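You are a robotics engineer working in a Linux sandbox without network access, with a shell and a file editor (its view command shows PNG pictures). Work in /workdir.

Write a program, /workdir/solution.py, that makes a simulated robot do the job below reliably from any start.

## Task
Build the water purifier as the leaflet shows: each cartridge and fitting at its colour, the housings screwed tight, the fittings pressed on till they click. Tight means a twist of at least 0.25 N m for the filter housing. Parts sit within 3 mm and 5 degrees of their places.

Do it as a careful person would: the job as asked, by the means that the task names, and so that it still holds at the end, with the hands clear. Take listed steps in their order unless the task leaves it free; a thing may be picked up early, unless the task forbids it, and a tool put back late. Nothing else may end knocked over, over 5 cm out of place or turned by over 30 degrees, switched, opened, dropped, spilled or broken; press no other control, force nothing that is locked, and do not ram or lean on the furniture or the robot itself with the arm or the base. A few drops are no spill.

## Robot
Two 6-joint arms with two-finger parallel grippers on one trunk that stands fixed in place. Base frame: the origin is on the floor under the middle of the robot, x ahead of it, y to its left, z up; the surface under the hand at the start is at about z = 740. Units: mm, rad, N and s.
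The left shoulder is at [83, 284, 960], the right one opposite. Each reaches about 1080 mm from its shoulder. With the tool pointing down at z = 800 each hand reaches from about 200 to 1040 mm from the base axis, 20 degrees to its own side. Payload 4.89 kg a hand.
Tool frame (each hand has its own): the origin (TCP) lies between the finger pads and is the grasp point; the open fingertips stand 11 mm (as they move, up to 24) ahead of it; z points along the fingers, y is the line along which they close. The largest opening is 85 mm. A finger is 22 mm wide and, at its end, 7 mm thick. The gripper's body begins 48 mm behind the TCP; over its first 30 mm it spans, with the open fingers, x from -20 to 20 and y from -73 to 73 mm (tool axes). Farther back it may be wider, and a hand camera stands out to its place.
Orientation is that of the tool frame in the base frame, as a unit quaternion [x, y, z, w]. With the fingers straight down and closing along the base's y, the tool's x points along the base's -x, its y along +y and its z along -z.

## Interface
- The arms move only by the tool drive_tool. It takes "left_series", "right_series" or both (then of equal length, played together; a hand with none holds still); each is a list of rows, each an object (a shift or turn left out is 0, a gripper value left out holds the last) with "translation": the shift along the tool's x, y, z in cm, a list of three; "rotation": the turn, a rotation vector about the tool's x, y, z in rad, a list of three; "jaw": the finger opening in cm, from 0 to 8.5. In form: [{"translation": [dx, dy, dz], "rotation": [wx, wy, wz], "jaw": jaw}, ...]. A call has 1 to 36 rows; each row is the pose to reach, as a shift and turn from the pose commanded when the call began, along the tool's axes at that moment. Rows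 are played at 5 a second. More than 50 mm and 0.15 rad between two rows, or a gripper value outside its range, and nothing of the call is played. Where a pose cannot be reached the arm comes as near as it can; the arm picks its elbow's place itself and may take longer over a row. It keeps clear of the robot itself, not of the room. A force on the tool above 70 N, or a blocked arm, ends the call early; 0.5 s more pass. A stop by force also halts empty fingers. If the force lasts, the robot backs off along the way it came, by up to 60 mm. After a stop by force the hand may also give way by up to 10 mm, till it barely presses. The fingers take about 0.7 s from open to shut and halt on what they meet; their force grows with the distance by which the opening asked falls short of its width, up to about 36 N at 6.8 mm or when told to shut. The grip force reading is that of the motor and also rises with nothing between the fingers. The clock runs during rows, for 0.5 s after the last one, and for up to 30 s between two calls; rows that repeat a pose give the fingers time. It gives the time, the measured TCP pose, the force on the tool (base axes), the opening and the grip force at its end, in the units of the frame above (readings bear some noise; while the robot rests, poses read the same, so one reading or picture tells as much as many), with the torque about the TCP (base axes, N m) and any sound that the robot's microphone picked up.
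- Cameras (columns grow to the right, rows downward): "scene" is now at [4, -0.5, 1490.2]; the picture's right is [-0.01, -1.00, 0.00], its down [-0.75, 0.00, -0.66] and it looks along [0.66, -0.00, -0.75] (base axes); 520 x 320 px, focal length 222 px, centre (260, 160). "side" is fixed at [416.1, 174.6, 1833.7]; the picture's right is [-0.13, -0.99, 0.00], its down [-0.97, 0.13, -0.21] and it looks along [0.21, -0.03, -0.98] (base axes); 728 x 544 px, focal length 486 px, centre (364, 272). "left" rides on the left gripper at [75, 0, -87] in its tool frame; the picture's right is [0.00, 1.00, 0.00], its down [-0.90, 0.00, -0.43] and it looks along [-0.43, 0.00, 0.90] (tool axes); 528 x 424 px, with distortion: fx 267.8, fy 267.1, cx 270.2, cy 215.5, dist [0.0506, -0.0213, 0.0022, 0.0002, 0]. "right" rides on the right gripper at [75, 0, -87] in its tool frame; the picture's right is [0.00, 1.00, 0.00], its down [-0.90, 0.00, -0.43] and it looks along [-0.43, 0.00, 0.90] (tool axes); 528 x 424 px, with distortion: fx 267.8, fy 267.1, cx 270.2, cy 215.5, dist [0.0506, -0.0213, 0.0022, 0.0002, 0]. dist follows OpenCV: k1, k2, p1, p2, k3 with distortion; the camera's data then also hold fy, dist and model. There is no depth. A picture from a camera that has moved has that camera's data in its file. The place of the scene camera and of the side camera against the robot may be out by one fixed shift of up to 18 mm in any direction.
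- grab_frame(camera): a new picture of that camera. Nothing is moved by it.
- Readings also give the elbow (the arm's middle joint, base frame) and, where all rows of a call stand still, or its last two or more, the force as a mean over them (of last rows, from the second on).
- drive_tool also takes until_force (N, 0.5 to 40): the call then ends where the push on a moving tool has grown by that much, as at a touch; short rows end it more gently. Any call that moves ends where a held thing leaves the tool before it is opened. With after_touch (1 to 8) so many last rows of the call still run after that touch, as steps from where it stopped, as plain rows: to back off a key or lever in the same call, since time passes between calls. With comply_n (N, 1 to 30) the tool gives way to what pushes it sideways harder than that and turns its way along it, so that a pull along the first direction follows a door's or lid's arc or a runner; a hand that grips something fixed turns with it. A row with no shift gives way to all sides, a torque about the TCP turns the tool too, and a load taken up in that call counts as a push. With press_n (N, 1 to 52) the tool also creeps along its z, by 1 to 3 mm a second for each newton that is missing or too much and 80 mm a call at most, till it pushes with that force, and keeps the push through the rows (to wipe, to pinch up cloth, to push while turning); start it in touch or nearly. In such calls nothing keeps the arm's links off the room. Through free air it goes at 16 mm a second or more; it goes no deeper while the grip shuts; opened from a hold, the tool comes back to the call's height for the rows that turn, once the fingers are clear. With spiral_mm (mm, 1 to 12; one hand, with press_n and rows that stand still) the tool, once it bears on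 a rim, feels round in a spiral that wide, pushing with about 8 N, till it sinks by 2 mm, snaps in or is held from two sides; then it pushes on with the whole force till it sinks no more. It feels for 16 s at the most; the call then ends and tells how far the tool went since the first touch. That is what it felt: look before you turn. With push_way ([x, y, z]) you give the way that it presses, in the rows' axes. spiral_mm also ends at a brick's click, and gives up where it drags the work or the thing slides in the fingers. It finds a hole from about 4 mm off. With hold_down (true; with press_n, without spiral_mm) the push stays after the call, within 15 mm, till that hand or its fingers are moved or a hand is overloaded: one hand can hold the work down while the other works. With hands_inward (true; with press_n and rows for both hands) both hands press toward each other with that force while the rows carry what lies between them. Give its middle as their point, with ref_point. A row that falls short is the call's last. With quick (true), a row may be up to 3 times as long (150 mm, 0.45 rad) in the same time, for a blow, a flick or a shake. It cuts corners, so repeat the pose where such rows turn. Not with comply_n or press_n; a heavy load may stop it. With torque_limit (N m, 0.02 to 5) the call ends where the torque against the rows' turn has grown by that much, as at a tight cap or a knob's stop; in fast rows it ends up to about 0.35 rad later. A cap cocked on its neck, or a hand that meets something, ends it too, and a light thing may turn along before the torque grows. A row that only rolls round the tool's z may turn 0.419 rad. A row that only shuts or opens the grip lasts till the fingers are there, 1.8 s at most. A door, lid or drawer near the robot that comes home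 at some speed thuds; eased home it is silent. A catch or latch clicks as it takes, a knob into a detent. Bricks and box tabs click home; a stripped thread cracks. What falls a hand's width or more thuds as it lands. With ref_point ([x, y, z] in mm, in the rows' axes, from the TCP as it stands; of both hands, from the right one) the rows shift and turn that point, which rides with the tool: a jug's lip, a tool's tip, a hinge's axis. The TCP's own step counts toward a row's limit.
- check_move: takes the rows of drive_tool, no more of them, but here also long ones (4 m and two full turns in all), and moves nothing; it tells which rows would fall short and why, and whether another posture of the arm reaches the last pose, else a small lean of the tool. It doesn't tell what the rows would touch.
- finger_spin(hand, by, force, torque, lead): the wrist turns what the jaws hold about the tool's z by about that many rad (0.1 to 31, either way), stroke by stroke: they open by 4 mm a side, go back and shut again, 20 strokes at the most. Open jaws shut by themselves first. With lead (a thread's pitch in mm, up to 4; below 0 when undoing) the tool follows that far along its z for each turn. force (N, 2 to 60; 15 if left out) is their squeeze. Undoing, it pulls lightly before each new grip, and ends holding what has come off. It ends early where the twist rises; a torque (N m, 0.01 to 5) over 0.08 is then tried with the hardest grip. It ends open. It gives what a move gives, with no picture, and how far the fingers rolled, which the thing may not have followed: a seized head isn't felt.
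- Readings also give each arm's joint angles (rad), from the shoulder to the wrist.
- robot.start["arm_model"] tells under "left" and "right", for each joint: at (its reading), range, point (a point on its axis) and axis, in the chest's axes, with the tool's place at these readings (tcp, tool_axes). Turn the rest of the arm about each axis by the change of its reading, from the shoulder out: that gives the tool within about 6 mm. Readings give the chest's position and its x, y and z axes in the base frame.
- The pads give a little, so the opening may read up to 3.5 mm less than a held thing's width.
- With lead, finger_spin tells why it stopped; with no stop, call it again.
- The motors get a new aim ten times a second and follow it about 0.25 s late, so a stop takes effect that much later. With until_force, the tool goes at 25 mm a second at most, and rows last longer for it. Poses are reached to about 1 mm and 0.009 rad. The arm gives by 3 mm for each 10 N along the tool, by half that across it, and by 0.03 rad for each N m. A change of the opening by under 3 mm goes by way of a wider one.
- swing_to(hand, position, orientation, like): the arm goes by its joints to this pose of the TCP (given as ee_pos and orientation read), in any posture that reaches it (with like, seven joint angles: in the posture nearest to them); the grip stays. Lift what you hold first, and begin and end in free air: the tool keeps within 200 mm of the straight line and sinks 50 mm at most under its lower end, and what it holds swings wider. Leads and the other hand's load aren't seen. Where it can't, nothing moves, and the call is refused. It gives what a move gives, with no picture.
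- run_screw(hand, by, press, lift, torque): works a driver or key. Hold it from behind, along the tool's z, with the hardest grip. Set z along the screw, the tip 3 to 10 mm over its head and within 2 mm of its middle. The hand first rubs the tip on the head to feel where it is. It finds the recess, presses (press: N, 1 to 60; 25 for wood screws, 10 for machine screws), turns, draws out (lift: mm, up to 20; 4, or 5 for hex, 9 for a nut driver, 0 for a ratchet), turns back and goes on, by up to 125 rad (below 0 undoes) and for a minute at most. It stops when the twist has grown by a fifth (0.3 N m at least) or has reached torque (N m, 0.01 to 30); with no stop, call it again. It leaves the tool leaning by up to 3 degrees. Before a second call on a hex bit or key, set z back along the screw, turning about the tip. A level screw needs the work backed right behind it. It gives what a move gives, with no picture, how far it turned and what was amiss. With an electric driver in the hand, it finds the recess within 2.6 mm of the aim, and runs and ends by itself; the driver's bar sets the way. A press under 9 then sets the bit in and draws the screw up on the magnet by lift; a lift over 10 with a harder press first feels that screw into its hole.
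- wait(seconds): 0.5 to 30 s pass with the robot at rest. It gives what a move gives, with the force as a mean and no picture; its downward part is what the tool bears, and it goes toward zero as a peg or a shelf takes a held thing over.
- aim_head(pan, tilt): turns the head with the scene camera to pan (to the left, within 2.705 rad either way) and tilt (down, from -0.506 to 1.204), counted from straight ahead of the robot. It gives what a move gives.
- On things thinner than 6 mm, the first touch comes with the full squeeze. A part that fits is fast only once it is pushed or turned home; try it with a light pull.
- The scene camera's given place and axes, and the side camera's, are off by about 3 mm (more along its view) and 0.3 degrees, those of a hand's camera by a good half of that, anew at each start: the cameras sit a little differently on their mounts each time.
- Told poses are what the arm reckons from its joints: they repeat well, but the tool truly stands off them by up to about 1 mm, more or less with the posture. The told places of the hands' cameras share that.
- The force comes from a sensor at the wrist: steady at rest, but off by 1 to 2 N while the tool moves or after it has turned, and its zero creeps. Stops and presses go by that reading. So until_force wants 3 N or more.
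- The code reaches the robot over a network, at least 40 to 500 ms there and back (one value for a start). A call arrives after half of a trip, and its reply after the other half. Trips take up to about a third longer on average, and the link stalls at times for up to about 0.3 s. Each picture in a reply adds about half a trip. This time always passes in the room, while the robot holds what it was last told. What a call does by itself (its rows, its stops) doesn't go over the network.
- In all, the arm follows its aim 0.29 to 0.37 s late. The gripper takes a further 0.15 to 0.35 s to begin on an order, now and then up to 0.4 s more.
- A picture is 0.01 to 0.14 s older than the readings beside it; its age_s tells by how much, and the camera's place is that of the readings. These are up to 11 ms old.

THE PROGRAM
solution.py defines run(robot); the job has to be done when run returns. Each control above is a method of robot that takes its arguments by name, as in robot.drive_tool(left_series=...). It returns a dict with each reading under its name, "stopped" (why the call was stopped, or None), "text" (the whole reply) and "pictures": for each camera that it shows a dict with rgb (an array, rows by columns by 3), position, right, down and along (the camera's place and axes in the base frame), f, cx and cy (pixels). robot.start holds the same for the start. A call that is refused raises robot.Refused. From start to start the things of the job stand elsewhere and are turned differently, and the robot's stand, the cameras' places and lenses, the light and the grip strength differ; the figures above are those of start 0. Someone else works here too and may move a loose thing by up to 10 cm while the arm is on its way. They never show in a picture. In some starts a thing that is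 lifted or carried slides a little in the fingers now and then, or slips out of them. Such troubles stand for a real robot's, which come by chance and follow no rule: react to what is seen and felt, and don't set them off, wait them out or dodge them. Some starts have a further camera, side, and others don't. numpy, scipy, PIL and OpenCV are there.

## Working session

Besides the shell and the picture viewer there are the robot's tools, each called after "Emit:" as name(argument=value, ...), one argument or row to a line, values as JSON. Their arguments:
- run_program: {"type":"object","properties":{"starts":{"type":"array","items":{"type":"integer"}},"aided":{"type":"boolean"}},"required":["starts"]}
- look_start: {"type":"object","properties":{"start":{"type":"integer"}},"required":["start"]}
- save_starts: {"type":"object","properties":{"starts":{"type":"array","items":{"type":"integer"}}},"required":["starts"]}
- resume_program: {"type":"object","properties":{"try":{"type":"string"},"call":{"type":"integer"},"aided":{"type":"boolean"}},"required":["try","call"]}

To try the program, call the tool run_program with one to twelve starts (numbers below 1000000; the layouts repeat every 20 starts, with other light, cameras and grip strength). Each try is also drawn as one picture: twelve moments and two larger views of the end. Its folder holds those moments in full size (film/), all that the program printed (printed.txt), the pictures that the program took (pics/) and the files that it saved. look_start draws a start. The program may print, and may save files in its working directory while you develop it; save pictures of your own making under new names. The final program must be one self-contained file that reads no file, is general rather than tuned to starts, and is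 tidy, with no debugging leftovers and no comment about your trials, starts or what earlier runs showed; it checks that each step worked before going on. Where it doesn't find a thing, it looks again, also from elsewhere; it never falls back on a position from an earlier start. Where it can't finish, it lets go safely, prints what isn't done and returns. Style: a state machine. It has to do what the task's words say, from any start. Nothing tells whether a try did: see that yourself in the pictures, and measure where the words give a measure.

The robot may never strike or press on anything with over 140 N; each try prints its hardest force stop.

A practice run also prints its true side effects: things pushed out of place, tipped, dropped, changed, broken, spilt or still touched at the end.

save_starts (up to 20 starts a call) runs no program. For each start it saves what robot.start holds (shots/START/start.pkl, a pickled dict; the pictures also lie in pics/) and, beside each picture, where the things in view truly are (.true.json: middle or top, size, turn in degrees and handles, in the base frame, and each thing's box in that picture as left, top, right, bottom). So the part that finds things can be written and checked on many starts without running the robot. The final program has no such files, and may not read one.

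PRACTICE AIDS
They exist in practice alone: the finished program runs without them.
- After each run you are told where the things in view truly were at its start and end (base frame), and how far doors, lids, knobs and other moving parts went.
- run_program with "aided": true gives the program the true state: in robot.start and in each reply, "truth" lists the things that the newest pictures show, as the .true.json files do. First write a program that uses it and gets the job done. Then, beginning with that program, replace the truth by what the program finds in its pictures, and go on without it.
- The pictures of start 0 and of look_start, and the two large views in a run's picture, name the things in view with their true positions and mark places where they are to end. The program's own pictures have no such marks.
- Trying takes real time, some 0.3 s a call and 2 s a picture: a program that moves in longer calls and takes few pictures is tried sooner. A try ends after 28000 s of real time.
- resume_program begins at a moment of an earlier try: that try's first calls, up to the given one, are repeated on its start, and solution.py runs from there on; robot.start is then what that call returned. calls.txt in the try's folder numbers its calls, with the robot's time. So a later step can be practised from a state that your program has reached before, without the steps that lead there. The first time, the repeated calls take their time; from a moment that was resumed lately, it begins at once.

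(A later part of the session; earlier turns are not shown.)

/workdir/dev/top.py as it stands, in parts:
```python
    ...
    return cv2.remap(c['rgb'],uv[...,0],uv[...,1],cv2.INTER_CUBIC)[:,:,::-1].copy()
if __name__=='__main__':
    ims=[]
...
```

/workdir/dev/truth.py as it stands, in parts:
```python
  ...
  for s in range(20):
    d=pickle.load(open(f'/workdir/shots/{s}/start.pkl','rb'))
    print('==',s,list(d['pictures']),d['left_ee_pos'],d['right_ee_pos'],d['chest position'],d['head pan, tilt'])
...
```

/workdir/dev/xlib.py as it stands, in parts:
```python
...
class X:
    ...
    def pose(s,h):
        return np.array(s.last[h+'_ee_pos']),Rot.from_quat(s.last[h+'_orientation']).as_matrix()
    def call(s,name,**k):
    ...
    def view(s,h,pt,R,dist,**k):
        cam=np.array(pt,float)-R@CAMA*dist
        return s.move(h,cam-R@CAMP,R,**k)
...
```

View /workdir/pics/a.png

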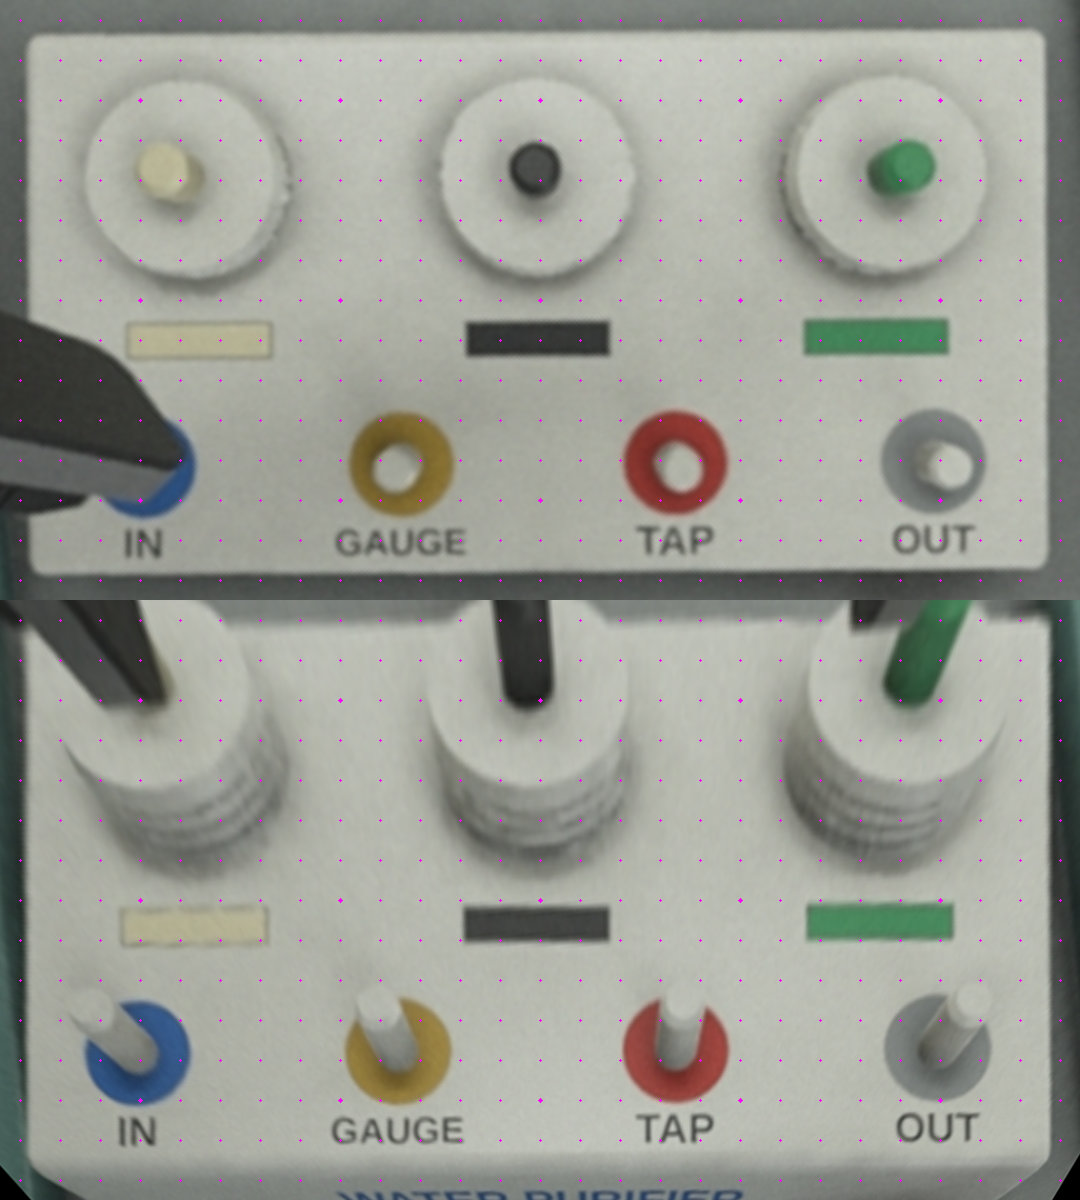

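```bash
cd /workdir; mkdir -p src; cat > src/00_head.py <<'E'
"""Builds the water purifier: rings, cartridges, bungs, housings, then the four fittings.

Every part is found in the hand cameras by its colour and measured by fitting its outline.
Grasps are chosen against a model of the arm and of all that stands on the table.  A state
machine (class Job) takes one part after another through find, grasp, carry, mount and verify.
Units are mm, rad, N and s; a pose is a 4 x 4 matrix in the base frame.
"""
import itertools
from dataclasses import dataclass, field

import cv2
import numpy as np
from scipy.spatial.transform import Rotation

# ------------------------------------------------------------------ geometry

X, Y, Z = np.eye(3)
deg = np.radians


def unit(v):
    v = np.asarray(v, float)
    return v / np.maximum(np.linalg.norm(v, axis=-1, keepdims=True), 1e-9)


def shift(*v):
    pose = np.eye(4)
    pose[:3, 3] = np.hstack(v)
    return pose


def turn(rotvec):
    pose = np.eye(4)
    pose[:3, :3] = cv2.Rodrigues(np.asarray(rotvec, float))[0]
    return pose


def inverse(pose):
    out = np.eye(4)
    out[:3, :3] = pose[:3, :3].T
    out[:3, 3] = -pose[:3, 3] @ pose[:3, :3]
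    return out


def apply(pose, points):
    return np.asarray(points, float) @ pose[:3, :3].T + pose[:3, 3]


def placed(pose, position):
    out = pose.copy()
    out[:3, 3] = position
    return out


def rotvec_of(pose):
    return Rotation.from_matrix(pose[:3, :3]).as_rotvec()


def wrap(angle):
    return (angle + np.pi) % (2 * np.pi) - np.pi


def heading(v):
    return np.arctan2(v[1], v[0])


def angle_between(a, b):
    return np.arccos(np.clip(unit(a) @ unit(b), -1, 1))


def circle(count):
    a = np.arange(count) * 2 * np.pi / count
    return np.stack([np.cos(a), np.sin(a), 0 * a], 1)


def spaced(a, b, step):
    """Evenly spread points between a and b, the ends left out."""
    a, b = np.asarray(a, float), np.asarray(b, float)
    count = max(1, int(np.linalg.norm(b - a) / step))
    return a + np.multiply.outer((np.arange(count) + 0.5) / count, b - a)

E
cat > src/10_shapes.py <<'E'

# ------------------------------------------------------------------ shapes
# A shape gives its distance from points, the convex pieces that it covers in a picture, and the
# edges that an eye sees.  An edge row holds a point, its tangent, the way out of the shape and a
# tint: the mix of red, green and blue that is larger inside than outside (all zero: any change).

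ANY = (0, 0, 0)
LIGHT = (0.33, 0.34, 0.33)
DARK = (-0.2, -0.6, -0.2)
ORANGE = (1, 0, -1)
RED = (1, -1, 0)
GREEN = (-0.4, 1.6, -1.2)
BLUE = (-0.3, -1.2, 1.5)
YELLOW = (0.9, 0.5, -1.4)


def edge_rows(points, tangents, outward, tint):
    return np.hstack(np.broadcast_arrays(points, tangents, outward, np.asarray(tint, float)))


def outside_distance(excess):
    return np.linalg.norm(np.maximum(excess, 0), axis=-1) + np.minimum(excess.max(-1), 0)


class Turned:
    """A solid of revolution; its profile of (radius, height) runs up the outside."""

    def __init__(self, profile, tint, frame=np.eye(4), hollow=False):
        self.profile, self.tint, self.frame = np.array(profile, float), tint, frame
        self.radius = self.profile[:, 0].max()
        self.bore = self.profile[:, 0].min() if hollow else -self.radius
        self.low, self.high = self.profile[:, 1].min(), self.profile[:, 1].max()
        first, last = (profile[-1], profile[0]) if hollow else ((0, self.low), (0, self.high))
        runs = unit(np.diff([first, *profile, last], axis=0))
        self.normals = np.stack([runs[:, 1], -runs[:, 0]], 1)
        self.pieces = [apply(frame, np.vstack([r * circle(20) + z * Z for r, z in profile]))]

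    def distance(self, points):
        p = apply(inverse(self.frame), points)
        across = abs(np.hypot(p[..., 0], p[..., 1]) - (self.radius + self.bore) / 2)
        along = abs(p[..., 2] - (self.low + self.high) / 2)
        return outside_distance(np.stack([across - (self.radius - self.bore) / 2,
                                          along - (self.high - self.low) / 2], -1))

    def edges(self, eye):
        eye = apply(inverse(self.frame), eye)
        rows = []
        for i, (r, z) in enumerate(self.profile):
            out = circle(int(np.clip(4 * r, 24, 72)))
            points = r * out + z * Z
            below, above = (n[0] * out + n[1] * Z for n in self.normals[i:i + 2])
            rim = (below * (eye - points)).sum(1) * (above * (eye - points)).sum(1) < 0
            rows.append(edge_rows(points, np.cross(Z, out), below + above, self.tint)[rim])
        for (r, z0), (r1, z1) in zip(self.profile, self.profile[1:]):
            if r == r1 and z1 - z0 > 4 and np.hypot(*eye[:2]) > r:
                for side in (-1, 1):
                    a = heading(eye) + side * np.arccos(r / np.hypot(*eye[:2]))
                    out = np.array([np.cos(a), np.sin(a), 0])
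                    line = spaced(r * out + z0 * Z, r * out + z1 * Z, max(2, (z1 - z0) / 20))
                    rows.append(edge_rows(line, Z, out, self.tint))
        return moved_edges(self.frame, np.vstack(rows))


class Tube:
    """A bent pipe along a line of closely spaced points."""

    def __init__(self, line, radius):
        self.line, self.radius = line, radius
        self.tangents = unit(np.gradient(line, axis=0))
        ball = radius * unit([p for p in itertools.product((-1, 0, 1), repeat=3) if any(p)])
        self.pieces = [np.vstack([a + ball, b + ball]) for a, b in zip(line[::3], line[3::3])]

    def distance(self, points):
        squares = (points ** 2).sum(-1)[..., None] - 2 * points @ self.line.T + (self.line ** 2).sum(1)
        return np.sqrt(np.maximum(squares.min(-1), 0)) - self.radius

    def edges(self, eye):
        out = unit(np.cross(self.tangents, eye - self.line))
        return np.vstack([edge_rows(self.line + s * self.radius * out, self.tangents, s * out, ANY)
                          for s in (-1, 1)])


class Block:
    def __init__(self, low, high, frame=np.eye(4)):
        self.frame = frame @ shift(np.add(low, high) / 2)
        self.half = np.subtract(high, low) / 2
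        self.pieces = [apply(frame, list(itertools.product(*zip(low, high))))]

    def distance(self, points):
        return outside_distance(abs(apply(inverse(self.frame), points)) - self.half)

    def edges(self, eye):
        return np.zeros((0, 12))


class Mark:
    """Edges that are drawn on a surface, seen from the side that the surface faces."""

    def __init__(self, rows, facing):
        self.rows, self.facing = rows, facing

    def edges(self, eye):
        return self.rows[(unit(eye - self.rows[:, :3]) * self.facing).sum(1) > 0.1]


def disc_mark(centre, radius, tint, facing=Z):
    out = circle(int(np.clip(4 * radius, 24, 60)))
    return Mark(edge_rows(centre + radius * out, np.cross(Z, out), out, tint), facing)


def band_mark(radius, height, outward, tint):
    out = circle(72)
    return Mark(edge_rows(radius * out + height * Z, np.cross(Z, out), outward, tint), out)


def oblong_mark(frame, half_x, half_y, tint, step):
    rows = []
    for out, along, reach, length in ((X, Y, half_x, half_y), (Y, X, half_y, half_x)):
        for s in (-1, 1):
            end = (length - step / 2) * along
            rows.append(edge_rows(s * reach * out + spaced(-end, end, step), along, s * out, tint))
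    return Mark(moved_edges(frame, np.vstack(rows)), frame[:3, 2])


def moved_edges(pose, rows):
    rot = pose[:3, :3].T
    return np.hstack([apply(pose, rows[:, :3]), rows[:, 3:6] @ rot, rows[:, 6:9] @ rot, rows[:, 9:]])


class Body:
    """A rigid thing made of solids and marks; its origin is in the middle of its foot."""

    def __init__(self, solids, marks=()):
        self.solids, self.marks = list(solids), list(marks)
        self.pieces = [piece for solid in solids for piece in solid.pieces]
        self.points = np.vstack(self.pieces)
        self.middle = (self.points.min(0) + self.points.max(0)) / 2
        self.extent = np.linalg.norm(self.points - self.middle, axis=1).max()
        self.height = self.points[:, 2].max()

    def distance(self, points):
        return np.min([solid.distance(points) for solid in self.solids], axis=0)

    def edges(self, eye):
        """The edges that the body itself neither hides nor backs."""
        outline = np.vstack([solid.edges(eye) for solid in self.solids])
        rows = np.vstack([outline] + [mark.edges(eye) for mark in self.marks])
        steps = np.geomspace(1.5, 1.5 * self.extent, 14)[:, None, None]
        points, sight = rows[:, :3], unit(eye - rows[:, :3])
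        seen = self.distance(points + steps * sight).min(0) > -0.9
        count = len(outline)
        seen[:count] &= self.distance(points[:count] - steps * sight[:count]).min(0, initial=0) > -0.9
        return rows[seen]

E
cat > src/30_view.py <<'E'

# ------------------------------------------------------------------ pictures and fitting

class View:
    """A picture with its camera.  Colours are scaled so that the table is about (1, 1, 1)."""

    def __init__(self, picture, pose, white, tool=None, opening=None):
        self.pose, self.tool = pose, tool
        self.focal = np.array([picture["f"], picture.get("fy", picture["f"])], float)
        self.centre = np.array([picture["cx"], picture["cy"]], float)
        self.dist = np.array(picture.get("dist", np.zeros(5)), float)
        self.rgb = cv2.GaussianBlur((picture["rgb"] / white).astype(np.float32), (0, 0), 0.7)
        self.free = np.zeros(self.rgb.shape[:2], np.uint8)
        self.free[3:-3, 3:-3] = 1
        if tool is not None:
            hidden = self.cover([apply(tool, piece) for piece in finger_pieces(opening)])
            self.free[cv2.dilate(hidden, np.ones((7, 7), np.uint8)) > 0] = 0

    @property
    def eye(self):
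        return self.pose[:3, 3]

    def project(self, points):
        q = apply(inverse(self.pose), points)
        depth = np.maximum(q[..., 2], 1)
        x, y = q[..., 0] / depth, q[..., 1] / depth
        k1, k2, p1, p2, k3 = self.dist
        r = np.minimum(x * x + y * y, 2.2)
        s = 1 + r * (k1 + r * (k2 + r * k3)) + 2 * np.clip(p1 * y + p2 * x, -0.02, 0.02)
        return np.stack([x * s + p2 * r, y * s + p1 * r], -1) * self.focal + self.centre

    def at_height(self, pixel, z):
        """The point at height z that a pixel shows."""
        seen = ((np.asarray(pixel, float) - self.centre) / self.focal).reshape(1, 1, 2)
        ray = self.pose[:3, :3] @ np.append(cv2.undistortPoints(seen, np.eye(3), self.dist)[0, 0], 1)
        return self.eye + ray * (z - self.eye[2]) / min(ray[2], -0.02)

    def sample(self, image, pixels):
        flat = pixels.reshape(-1, 2).astype(np.float32)
        grid = np.resize(flat, (len(flat) // 1024 + 1, 1024, 2))
        values = cv2.remap(image, grid, None, cv2.INTER_LINEAR)
        return values.reshape(-1, *image.shape[2:])[:len(flat)].reshape(pixels.shape[:-1] + image.shape[2:])

    def shows(self, points):
        return self.sample(self.free, self.project(points)) > 0

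    def cover(self, pieces):
        mask = np.zeros(self.rgb.shape[:2], np.uint8)
        for piece in pieces:
            corners = np.round(np.clip(self.project(piece), -3000, 3000) * 8).astype(np.int32)
            cv2.fillConvexPoly(mask, cv2.convexHull(corners), 1, shift=3)
        return mask

    def normals(self, rows):
        """The pixels of edge rows and their outward normals in the picture."""
        pixels = self.project(rows[:, :3])
        along = self.project(rows[:, :3] + 0.2 * rows[:, 3:6]) - pixels
        normals = unit(np.stack([along[:, 1], -along[:, 0]], 1))
        out = self.project(rows[:, :3] + 0.2 * rows[:, 6:9]) - pixels
        return pixels, normals * np.where((normals * out).sum(1) < 0, -1, 1)[:, None]


@dataclass
class Match:
    """A body's edge points beside the edges that a view shows for them."""
    view: View
    points: np.ndarray
    normals: np.ndarray
    found: np.ndarray
    weights: np.ndarray

    def errors(self, pose):
        return ((self.view.project(apply(pose, self.points)) - self.found) * self.normals).sum(1)


def contrast(step, tints):
    """How well colour steps from inside to outside suit their tints."""
    grey = step.mean(-1, keepdims=True)
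    untinted = np.sqrt(grey[..., 0] ** 2 + 2 * ((step - grey) ** 2).sum(-1))
    return np.where(tints.any(-1), (step * tints).sum(-1), untinted)


def hidden_by(things, points, eye):
    sight = points + np.arange(2, 170, 6)[:, None, None] * unit(eye - points)
    hidden = np.zeros(len(points), bool)
    for thing in things:
        hidden |= thing.distance(sight, 2).min(0) < 1
    return hidden


def match_edges(view, body, pose, reach, others=()):
    rows = body.edges(apply(inverse(pose), view.eye))
    points = apply(pose, rows[:, :3])
    rows = rows[view.shows(points) & ~hidden_by(others, points, view.eye)]
    pixels, normals = view.normals(moved_edges(pose, rows))
    offsets = np.arange(-reach - 1.5, reach + 1.6, 0.5)
    line = pixels[:, None] + offsets[:, None] * normals[:, None]
    aside = normals[:, None, ::-1] * (1, -1)
    colours = view.sample(view.rgb, np.array([line - aside, line, line + aside])).mean(0)
    response = contrast(colours[:, :-4] - colours[:, 4:], rows[:, None, 9:])
    offsets, middle = offsets[3:-3], response[:, 1:-1]
    peaks = np.where((middle >= response[:, :-2]) & (middle >= response[:, 2:]), middle, 0)
    best = (peaks / (1 + (offsets / reach) ** 2)).argmax(1)
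    index = np.arange(len(rows))
    before, top, after = (response[index, best + k] for k in range(3))
    where = offsets[best] + np.clip(0.25 * (after - before) / np.maximum(2 * top - before - after, 1e-6), -0.5, 0.5)
    weights = np.clip((peaks[index, best] - 0.025) / 0.06, 0, 1)
    return Match(view, rows[:, :3], normals, pixels + where[:, None] * normals, weights)


def robust_step(errors_of, weights, spread, stiffness, strayed):
    """One Gauss-Newton solution that discounts outliers and is held near zero by a stiffness."""
    count = len(stiffness)
    errors = errors_of(np.zeros(count))
    slopes = np.stack([(errors_of(1e-3 * e) - errors) / 1e-3 for e in np.eye(count)], 1)
    step = np.zeros(count)
    for _ in range(6):
        weighted = slopes.T * weights / (1 + ((errors + slopes @ step) / spread) ** 2)
        step = -np.linalg.solve(weighted @ slopes + np.diag(stiffness), weighted @ errors + stiffness * strayed)
    return step


def freedom(shifts=(), turns=()):
    """The ways in which a fit may move a body: a step of 1 is 1 mm or 1 degree."""
    return np.array([[*v, 0, 0, 0] for v in shifts] + [[0, 0, 0, *deg(v)] for v in turns])


def fit(body, pose, views, ways, reaches=(6, 4, 2.5, 2), others=()):
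    """Moves a body onto its edges in the views; gives the pose and the share of edges found there."""
    pivot = apply(pose, body.middle)
    total = np.zeros(len(ways))

    def pose_at(amounts):
        move = amounts @ ways
        return shift(pivot + move[:3]) @ turn(move[3:]) @ shift(-pivot) @ pose

    for reach in reaches:
        matches = [match_edges(view, body, pose_at(total), reach, others) for view in views]
        weights = np.concatenate([m.weights for m in matches])
        if len(weights) < 12:
            return pose, 0.0

        def errors_of(step):
            return np.concatenate([m.errors(pose_at(total + step)) for m in matches])

        total = total + robust_step(errors_of, weights, reach / 4, np.full(len(ways), 0.02), total)
    return pose_at(total), float(np.mean(weights * np.exp(-0.5 * errors_of(0) ** 2)))

E
cat > src/20_grip.py <<'E'

# ------------------------------------------------------------------ the gripper and the arm

CAMERA_MOUNT = np.array([[0, -0.9026, -0.4304, 75], [1, 0, 0, 0], [0, -0.4304, 0.9026, -87.3], [0, 0, 0, 1]])
FINGERS_DOWN = turn(np.pi * Y)
WIDEST = 85.0


def tip_ahead(opening):
    """How far the fingertips stand ahead of the TCP; they move on an arc."""
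    return np.sqrt(57.5 ** 2 - (opening / 2 - 5.7) ** 2) - 33


def finger_pieces(opening):
    """The fingers, their links and the palm as convex pieces in the tool frame."""
    gap, tip = opening / 2, tip_ahead(opening)
    knee = (62 + 0.11 * opening, -57 - 0.26 * opening)
    outlines = [
        (11, [(gap, tip), (gap + 7, tip), (gap + 13, tip - 12), (gap + 14, tip - 40), (gap, tip - 40)]),
        (14, [(gap + 1, tip - 38), (gap + 15, tip - 38), (gap + 30, tip - 47), (knee[0] + 3, knee[1]),
              (knee[0] - 10, knee[1] - 6), (gap + 1, tip - 48)]),
        (20, [(gap + 2, tip - 41), (gap + 13, tip - 41), (gap + 14, tip - 48), (22, -92), (7, -88)]),
        (20, [(0, -48), (20, -48), (38, -75), (38, -95), (0, -95)])]
    return [np.array([(x, side * y, z) for x in (-half, half) for y, z in outline], float)
            for half, outline in outlines for side in (-1, 1)]

E
cat > dev/lib.py <<'E'
import glob,pickle,sys,os,time
_src=''.join(open(f).read() for f in sorted(glob.glob('/workdir/src/[0-9]*.py')))
open('/tmp/_sol.py','w').write(_src)
exec(compile(_src,'/tmp/_sol.py','exec'))
np.set_printoptions(precision=2,suppress=True,linewidth=170)
def toolpose(l,h):
    T=np.eye(4); T[:3,:3]=Rotation.from_quat(l[h+'_orientation']).as_matrix(); T[:3,3]=l[h+'_ee_pos']; return T
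def loadv(f,h,mount=CAMERA_MOUNT,white=None):
    p=pickle.load(open(f,'rb')); T=toolpose(p['last'],h)
    if white is None: white=np.array([104,108,104.]) if h=='left' else np.array([116,118,116.])
    return View(p,T@mount,white,T,p['last'][h+'_width'])
def show(v,items=(),box=None,size=None,zoom=3,mask=False,label=None):
    """items: (body,pose)"""
    im=np.clip(v.rgb[:,:,::-1]*135,0,255).astype(np.uint8)
    if mask: im[v.free==0,2]=140
    if box is None and items and size:
        uv=np.vstack([v.project(apply(p,b.points)) for b,p in items]); c=(uv.min(0)+uv.max(0))/2; s=(uv.max(0)-uv.min(0)).max()/2*1.15+6
        box=(c[0]-s,c[1]-s,c[0]+s,c[1]+s)
    if box is None: box=(0,0,im.shape[1],im.shape[0])
    if size: zoom=size/(box[2]-box[0])
    W,H=(size,size) if size else (int((box[2]-box[0])*zoom),int((box[3]-box[1])*zoom))
    M=np.array([[-zoom,0,box[2]*zoom],[0,-zoom,box[3]*zoom]],float)
    im=cv2.warpAffine(im,M,(W,H),flags=cv2.INTER_CUBIC)
    for b,p in items:
        rows=b.edges(apply(inverse(p),v.eye))
        for u in v.project(apply(p,rows[:,:3])):
            q=np.clip(M@[*u,1],-5000,5000); cv2.circle(im,(int(q[0]*8),int(q[1]*8)),8,(0,255,255),-1,cv2.LINE_AA,3)
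    if label: cv2.putText(im,label,(3,14),0,.5,(255,0,255),1,cv2.LINE_AA)
    return im
def sheet(ims,cols,f='/workdir/pics/a.png'):
    ims=list(ims); ims+=[ims[0]*0]*(-len(ims)%cols)
    cv2.imwrite(f,np.vstack([np.hstack(ims[i:i+cols]) for i in range(0,len(ims),cols)]))
E
cat > dev/fitbase.py <<'E'
from lib import *
from scipy.optimize import least_squares
D='/workdir/runs/003_start0/'
def mk(g):
    top=30
    marks=[disc_mark(np.array([u,g['pv'],top]),g['r'],t) for u,t in ((g['u0'],(-.8,-.3,.3)),(g['u1'],(0,-.2,-.8)),(g['u2'],(0,-.5,-.5)),(g['u3'],DARK))]
    marks+=[oblong_mark(shift(g['b1'],g['bv'],top),g['bx'],g['by'],DARK,2),oblong_mark(shift(g['b2'],g['bv'],top),g['bx'],g['by'],(-.7,0,-.3),2)]
    marks+=[oblong_mark(shift(0,0,g['oz']),g['ox'],g['oy'],LIGHT,8)]
    sol=[Block((-127,-67,0),(127,67,28))]
    for u,t in ((-g['pu'],(0,.3,-1)),(g['p0'],DARK),(g['pu'],(-.7,0,-.3))):
        sol.append(Turned([(g['pr'],g['pl']),(g['pr'],g['ph']-1),(g['pr']-1,g['ph'])],t,shift(u,g['sv'],0)))
    return Body(sol,marks)
G=dict(pv=-40,r=13,u0=-99,u1=-34.5,u2=34.5,u3=99,b1=0,b2=86,bv=-9.5,bx=18,by=4.3,oz=29.5,ox=127.6,oy=67.6,pu=86,p0=0,pr=6,pl=42,ph=57,sv=30)
for h,n in (('left',7),('right',6)):
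  for src in ('tool','cam'):
    vs=[loadv(D+f'base_{h[0]}{k}.pkl',h) for k in range(n)]
    if src=='cam':
        for k,v in enumerate(vs):
            p=pickle.load(open(D+f'base_{h[0]}{k}.pkl','rb')); C=np.eye(4); C[:3,:3]=np.array([p['right'],p['down'],p['along']]).T; C[:3,3]=p['position']
            v.tool=C@inverse(CAMERA_MOUNT)
    body=mk(G); P0=shift(670,44,740)@turn(deg(-96)*Z)
    x=np.zeros(10)
    def setx(x):
        M=shift(x[:3])@CAMERA_MOUNT@turn(deg(x[3:6]))
        for v in vs: v.pose=v.tool@M
        return M,shift(x[6:9])@P0@turn(deg(x[9])*Z)
    for reach in (6,4,2,2,2):
        M,P=setx(x); ms=[match_edges(v,body,P,reach) for v in vs]
        def f(x):
            M,P=setx(x); return np.concatenate([m.errors(P)*m.weights for m in ms]+[[x[8]*(0.01 if h=='left' else 100)]])
        r=least_squares(f,x,loss='cauchy',f_scale=reach/4); x=r.x
    print(h,src,x,'med err',np.median(abs(r.fun)))
    M,P=setx(x)
    for v in vs:
        p,q=fit(body,P,[v],freedom([X,Y,Z],[Z])); d=inverse(P)@p
        print('   ',p[:3,3],np.degrees(rotvec_of(d))[2].round(2),round(q,2))
    if src=='tool':
        pickle.dump((M,P),open(f'/workdir/dev/cal0_{h}.pkl','wb'))
        for i,s in enumerate(body.marks+body.solids[1:]):
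            b=Body([body.solids[0]],[s]) if isinstance(s,Mark) else Body([s])
            p,q=fit(b,P,vs,freedom([X,Y,Z]),(3,2,2)); ms=[match_edges(v,b,p,2) for v in vs]
            e=np.concatenate([m.errors(p)[m.weights>.5] for m in ms])
            print('      feature',i,(inverse(P)@p)[:3,3],round(q,2),'grow px',-np.median(e).round(2))
        if h=='left': sheet([show(v,[(body,P)],zoom=1.9,mask=True) for v in (vs[2],vs[5])],2)
E
cd dev; time python3 fitbase.py
```

```text
left tool [ 1.18 -0.55 -2.16  0.13  0.01  0.18 -0.06 -0.07  2.31  0.09] med err 0.32127347640242565
    [670.05  43.94 741.95] -0.04 0.9
    [669.93  44.41 742.32] -0.16 0.87
    [670.35  43.85 742.57] -0.07 0.83
    [669.94  43.75 742.13] 0.03 0.94
    [669.94  43.48 741.96] 0.03 0.9
    [669.84  43.96 742.41] 0.0 0.77
    [670.03  43.97 742.18] 0.05 0.79
      feature 0 [ 0.16 -0.12  0.3 ] 0.9 grow px -0.06
      feature 1 [ 0.28 -0.2   0.34] 0.94 grow px -0.02
      feature 2 [-0.21 -0.28  0.37] 0.95 grow px -0.12
      feature 3 [-0.31 -0.33  0.38] 0.9 grow px 0.05
      feature 4 [0.07 0.51 0.2 ] 0.99 grow px -0.05
      feature 5 [-1.33  0.4   0.27] 0.97 grow px 0.13
      feature 6 [ 0.1  -0.01 -0.43] 0.81 grow px 0.1
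      feature 7 [ 1.48  0.14 -0.96] 0.65 grow px -0.29
      feature 8 [0.   0.38 0.47] 0.71 grow px -0.39
      feature 9 [-1.56  0.15  0.36] 0.76 grow px -0.38
left cam [ 1.82 -1.07 -1.4  -0.07  0.13  0.07 -0.63  0.12  1.9   0.32] med err 0.3174263461039031
    [669.76  44.2  741.48] 0.0 0.9
    [669.33  44.07 741.97] -0.07 0.88
    [669.84  44.03 742.04] -0.04 0.83
    [669.33  43.97 741.72] -0.06 0.94
    [669.2   43.85 741.85] 0.04 0.9
    [669.33  44.16 742.07] -0.02 0.78
    [669.45  44.16 741.74] 0.02 0.79
right tool [-0.51  0.04  4.73 -0.04  0.1   0.31 -0.28 -0.35  0.   -0.21] med err 0.3499071376147699
    [669.83  43.72 739.53] -0.08 0.9
    [669.79  43.9  739.99] -0.0 0.86
    [669.64  43.45 739.67] -0.03 0.86
    [669.64  43.26 739.99] 0.02 0.9
    [670.09  43.75 740.25] 0.01 0.85
    [669.66  43.73 740.11] -0.0 0.78
      feature 0 [ 0.29 -0.03  0.41] 0.94 grow px -0.09
      feature 1 [ 0.26 -0.16  0.34] 0.97 grow px -0.02
      feature 2 [-0.21 -0.24  0.37] 0.96 grow px -0.05
      feature 3 [-0.36 -0.32  0.48] 0.91 grow px 0.07
      feature 4 [0.07 0.55 0.22] 0.99 grow px 0.0
      feature 5 [-1.32  0.41  0.37] 0.96 grow px 0.19
      feature 6 [-0.14 -0.03 -0.23] 0.78 grow px 0.13
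      feature 7 [ 1.58 -0.14  0.38] 0.57 grow px 0.04
      feature 8 [0.04 0.39 0.44] 0.7 grow px -0.36
      feature 9 [-1.45  0.24  0.49] 0.8 grow px -0.34
right cam [-0.69 -1.79  4.06 -0.01  0.51 -0.62 -0.76 -0.5   0.    0.93] med err 0.3262660557577408
    [669.44  43.52 739.79] -0.04 0.9
    [669.25  43.56 739.89] -0.07 0.86
    [669.29  43.45 739.82] -0.04 0.86
    [669.15  43.37 740.27] 0.03 0.9
    [669.61  43.64 740.21] 0.04 0.85
    [668.98  43.55 740.13] -0.04 0.78
real	0m4.600s
user	0m6.485s
sys	0m0.152s
```

View /workdir/pics/a.png

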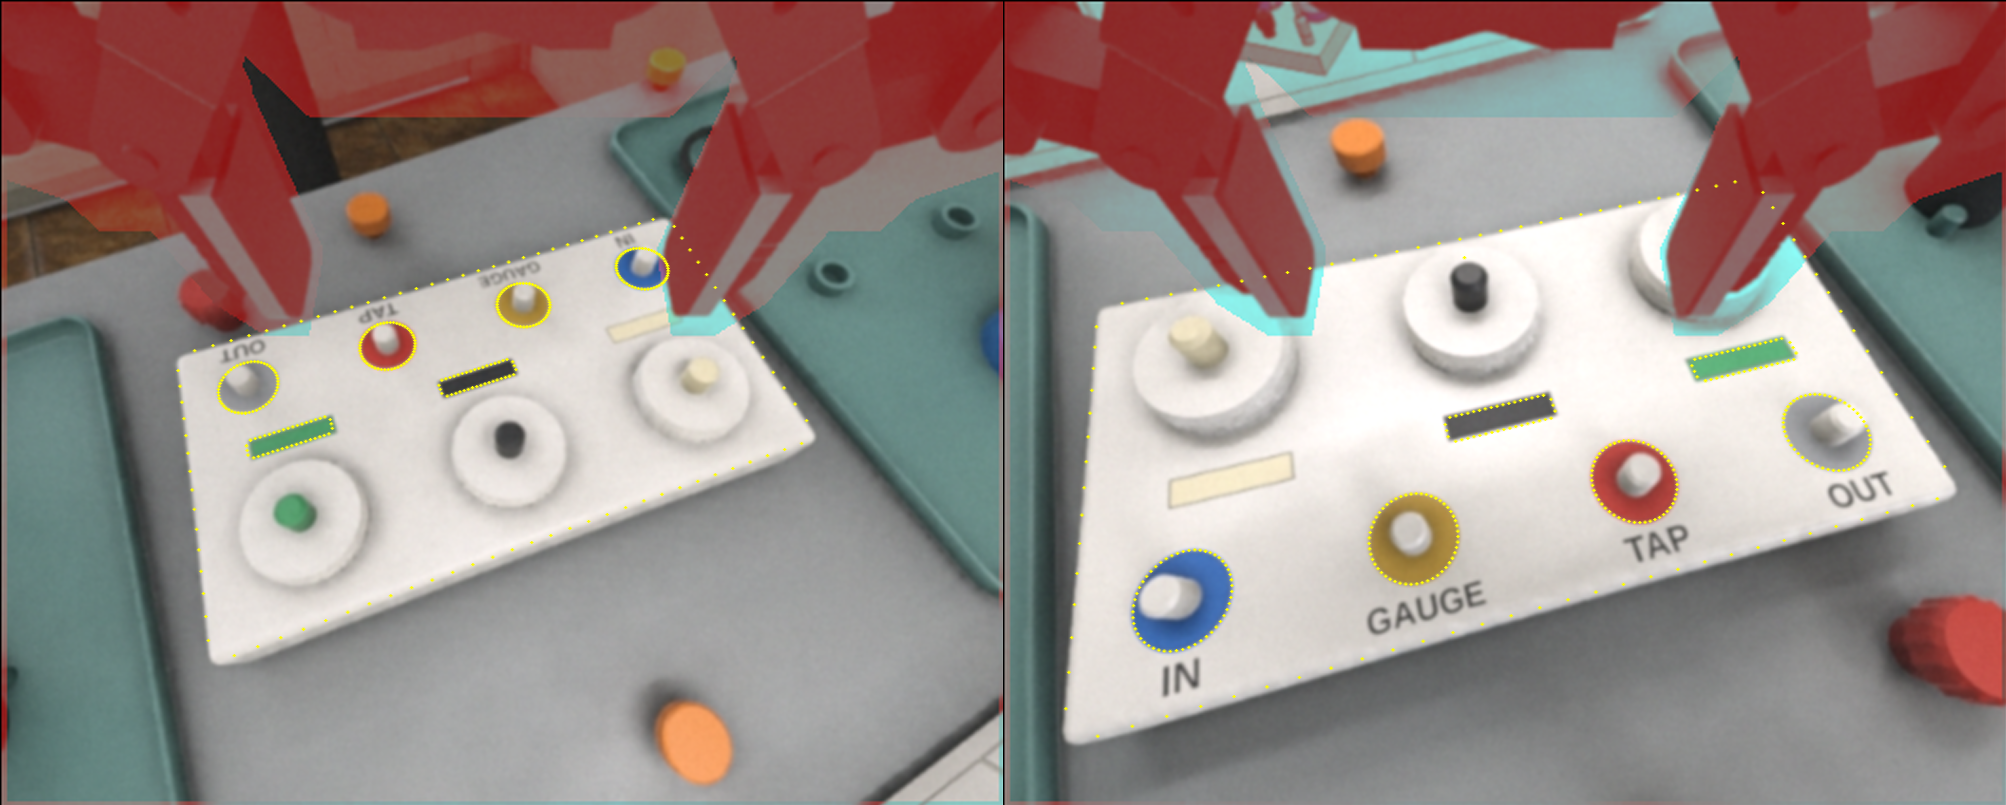

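```bash
cd /workdir/dev; python3 - <<'E'
import re
s=open('../src/10_shapes.py').read()
a=s.index('    def edges(self, eye):\n        """The edges that the body')
s=s[:a]+'''    def edges(self, eye):
        """The edges that the body itself neither hides nor backs with the same colour."""
        rows = np.vstack([shape.edges(eye) for shape in self.solids + self.marks])
        steps = np.geomspace(1.5, 1.5 * self.extent, 14)[:, None, None] * unit(eye - rows[:, :3])
        seen = self.distance(rows[:, :3] + steps).min(0) > -0.9
        for solid in self.solids:
            backed = solid.distance(rows[:, :3] - steps).min(0) < -0.9
            seen &= ~(backed & (rows[:, 9:] == solid.tint).all(1))
        return rows[seen]

'''
s=s.replace('''class Block:
''','''class Block:
    tint = ANY

''').replace('''spaced points."""

    def __init__(self, line''','''spaced points."""
    tint = ANY

    def __init__(self, line''')
open('../src/10_shapes.py','w').write(s)
E
cat > fitbase2.py <<'E'
exec(open('fitbase.py').read().split('for h,n in')[0])
G=dict(pv=-40.2,r=13,u0=-98.7,u1=-34.25,u2=34.25,u3=98.7,b1=0,b2=84.6,bv=-9.0,bx=18,by=4.3,oz=28.9,ox=127.7,oy=67.7,pu=84.5,p0=0,pr=5.7,pl=42,ph=57,sv=30.2)
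for h,n in (('left',7),('right',6)):
  for mode in (0,1,2):
    vs=[loadv(D+f'base_{h[0]}{k}.pkl',h) for k in range(n)]
    if h=='right': vs+=[loadv(D+f'knob_r{k}.pkl',h) for k in (0,1,2)]
    else: vs+=[loadv(D+f'bung_l{k}.pkl',h) for k in (0,1,2)]
    body=mk(G); P0=shift(670,44,740)@turn(deg(-96)*Z)
    x=np.zeros(16); f0=vs[0].focal.copy(); c0=vs[0].centre.copy(); d0=vs[0].dist.copy()
    def setx(x):
        M=shift(x[:3])@CAMERA_MOUNT@turn(deg(x[3:6]))
        for v in vs: v.pose=v.tool@M; v.focal=f0*(1+x[10]/100); v.centre=c0+x[11:13]; v.dist=d0+[x[13]/100,0,0,0,0]
        return M,shift(x[6:9])@P0@turn(deg([x[14],x[15],x[9]]))
    for reach in (6,4,2,2,2):
        M,P=setx(x); ms=[match_edges(v,body,P,reach) for v in vs]
        def f(x):
            M,P=setx(x); return np.concatenate([m.errors(P)*m.weights for m in ms]+[np.tile(x[10:]*[[1,1,1,1,1,1],[0,1,1,1,1,1],[0,0,0,0,0,0]][mode]*10,3000)])
        r=least_squares(f,x,loss='cauchy',f_scale=reach/4); x=r.x
    print(h,mode,x,'med err',np.median(abs(r.fun[:-18000])).round(3))
    M,P=setx(x)
    print(np.array([fit(body,P,[v],freedom([X,Y,Z],[Z]))[0][:3,3]-P[:3,3] for v in vs]).T)
ims=[]
for s in (0,1,2,3):
  for h in ('left','right'):
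    im=cv2.imread(f'/workdir/shots/{s}/pics/000_{h}.png')
    ims.append(np.clip(cv2.resize(np.hstack([im[245:345,120:190],im[245:345,350:420]]),None,fx=3,fy=3)*1.5,0,255).astype(np.uint8))
    ims[-1][42,:]=255; ims[-1][:,162]=255;ims[-1][:,210+54]=255
sheet(ims,4)
E
python3 fitbase2.py
```

```text
left 0 [ 0.94 -0.55 -1.94  0.16  0.01  0.23 -0.01 -0.09  2.65 -0.02 -0.    0.   -0.    0.   -0.   -0.  ] med err 0.221
[[ 0.08 -0.07  0.14 -0.09  0.04  0.02  0.04  6.34  0.94  1.04]
 [ 0.01  0.42 -0.07 -0.16 -0.32  0.01 -0.02 -2.6   0.3  -0.4 ]
 [-0.51 -0.36 -0.11 -0.59 -0.56 -0.03 -0.21 -2.82 -0.09  0.35]]
left 1 [ 0.42 -0.51 -1.17  0.19 -0.    0.28 -0.01 -0.1   2.79 -0.08 -0.56  0.   -0.    0.   -0.   -0.  ] med err 0.222
[[-0.09 -0.09  0.2  -0.07  0.02  0.1   0.09  6.41  0.99  0.64]
 [ 0.02  0.41 -0.08 -0.14 -0.26  0.    0.02 -2.71  0.34 -0.47]
 [-0.22 -0.22  0.05 -0.31 -0.41 -0.18 -0.3  -2.95 -0.45  0.46]]
left 2 [ 0.52 -0.58 -1.11  0.59 -0.01  0.25 -0.22 -0.1   2.57 -0.05 -0.59 -0.1  -2.06  0.41 -0.38 -0.06] med err 0.211
[[-0.08 -0.06  0.13 -0.04  0.03  0.07  0.06  6.36  0.87  1.03]
 [ 0.01  0.26 -0.05 -0.21 -0.12  0.04 -0.01 -2.46  0.51 -0.42]
 [-0.07 -0.03 -0.03 -0.15 -0.29 -0.16 -0.26 -3.66 -0.72  0.11]]
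right 0 [-0.61 -0.04 -0.01 -0.06  0.13  0.05 -0.2  -0.36  5.32  0.   -0.    0.   -0.    0.   -0.   -0.  ] med err 0.22
[[ 0.15 -0.02 -0.01 -0.07  0.17  0.06  0.24  0.51 -1.19]
 [ 0.07  0.16 -0.21 -0.28  0.03  0.    0.59 -0.1   0.33]
 [-0.56 -0.25 -0.4  -0.06  0.   -0.02  0.76  0.74  0.38]]
right 1 [-1.06 -0.04  0.7  -0.03  0.13  0.05 -0.2  -0.37  5.36 -0.   -0.48  0.   -0.    0.   -0.   -0.  ] med err 0.218
[[-0.01 -0.04 -0.01 -0.08  0.22  0.13  0.3   0.52 -1.38]
 [ 0.08  0.13 -0.19 -0.22  0.07 -0.02  0.58 -0.04  0.32]
 [-0.3  -0.14 -0.41  0.08  0.13 -0.14  0.66  0.6   0.44]]
right 2 [-1.11  0.18  2.35  0.38  0.12  0.07 -0.29 -0.38  4.36 -0.05 -0.85  0.25 -2.31  0.32 -0.14 -0.12] med err 0.184
[[-0.01 -0.02 -0.   -0.08  0.1   0.15  0.71  0.42 -0.54]
 [ 0.04 -0.05 -0.17 -0.16  0.07  0.08  0.5   0.18  0.11]
 [-0.02  0.17 -0.41  0.17  0.02 -0.22 -0.25 -0.21  0.23]]
```

View /workdir/pics/a.png

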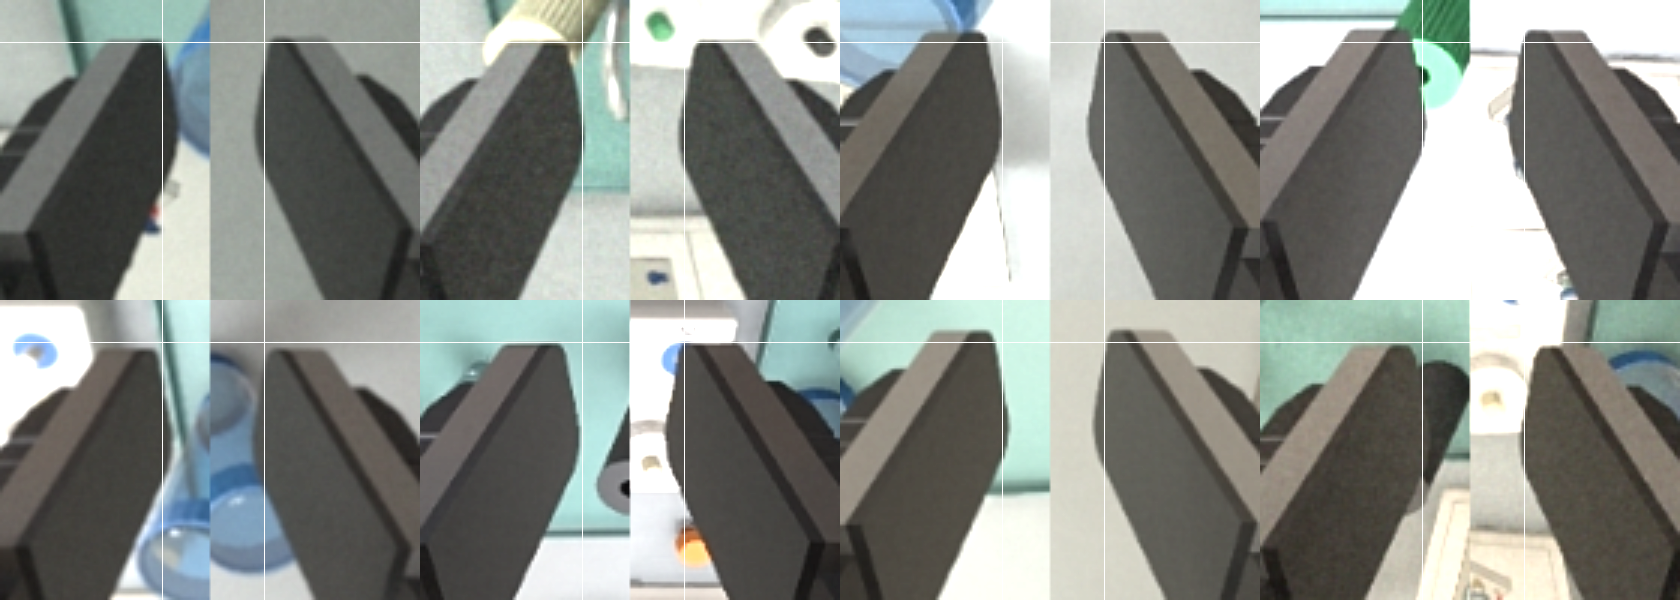

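```bash
cd /workdir/dev; cat >> ../src/10_shapes.py <<'E'
E
cat > fitfinger.py <<'E'
exec(open('fitbase2.py').read().split('\nfor h,n in')[0])
def pads(g,opening=85.2):
    gap=opening/2+g[0]; tip=tip_ahead(opening); rows=[]
    for s in (-1,1):
        for a,b,out in (((11,gap+1.5,tip+g[1]),(11,gap+6,tip+g[1]),Z),((-6,gap,tip+g[2]),(8,gap,tip+g[2]),-Y),((-11+g[3],gap,tip-7),(-11+g[3],gap,tip-33),-Y),((11,gap+7+g[4],tip-1.5),(11,gap+7+g[4],tip-7),Y)):
            m=np.array([1,s,1]); rows.append(edge_rows(spaced(a,b,.7)*m,unit(np.subtract(b,a))*m,out*m,DARK))
    rows=np.vstack(rows)
    return Body([Block((0,0,0),(.1,.1,.1))],[Mark(rows,unit(X-Z))])
if __name__=='__main__':
  vs=[]
  for s in range(20):
    d=pickle.load(open(f'/workdir/shots/{s}/start.pkl','rb'))
    for h in ('left','right'):
        p=d['pictures'][h]; vs.append(View(p,CAMERA_MOUNT,np.median(p['rgb'],axis=(0,1))))
  g=np.zeros(5); offs=np.zeros((40,3))
  for reach in (8,6,4,2,2):
    ms=[match_edges(v,pads(g),shift(o),reach) for v,o in zip(vs,offs)]
    def f(x):
        P=pads(x[:5]).marks[0].rows[:,:3]; o=x[5:].reshape(40,3)
        return np.concatenate([(((m.view.project(P+oo)-m.found)*m.normals).sum(1))*m.weights for m,oo in zip(ms,o)]+[np.tile(o.mean(0),500),np.tile(x[:1],500)])
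    r=least_squares(f,np.r_[g,offs.ravel()],loss='cauchy',f_scale=reach/4); g=r.x[:5]; offs=r.x[5:].reshape(40,3)
  print(g,np.median(abs(r.fun[:-2000]))); print(-offs[:8]); print(offs.std(0),offs.mean(0),abs(offs).max(0))
E
python3 fitfinger.py
```

```text
[-0.   -3.68 -0.47  0.31 -0.43] 0.0925857427355413
[[ 1.   -0.76 -0.6 ]
 [-1.18  0.04  3.07]
 [-1.18  1.11  1.04]
 [-1.09  0.74  0.34]
 [ 1.74  0.02  1.03]
 [ 0.36  1.38  1.57]
 [-1.21  0.13  0.76]
 [-0.05 -0.26  2.95]]
[1.08 0.99 1.92] [-0.   -0.04  0.  ] [2.56 3.1  6.21]
```

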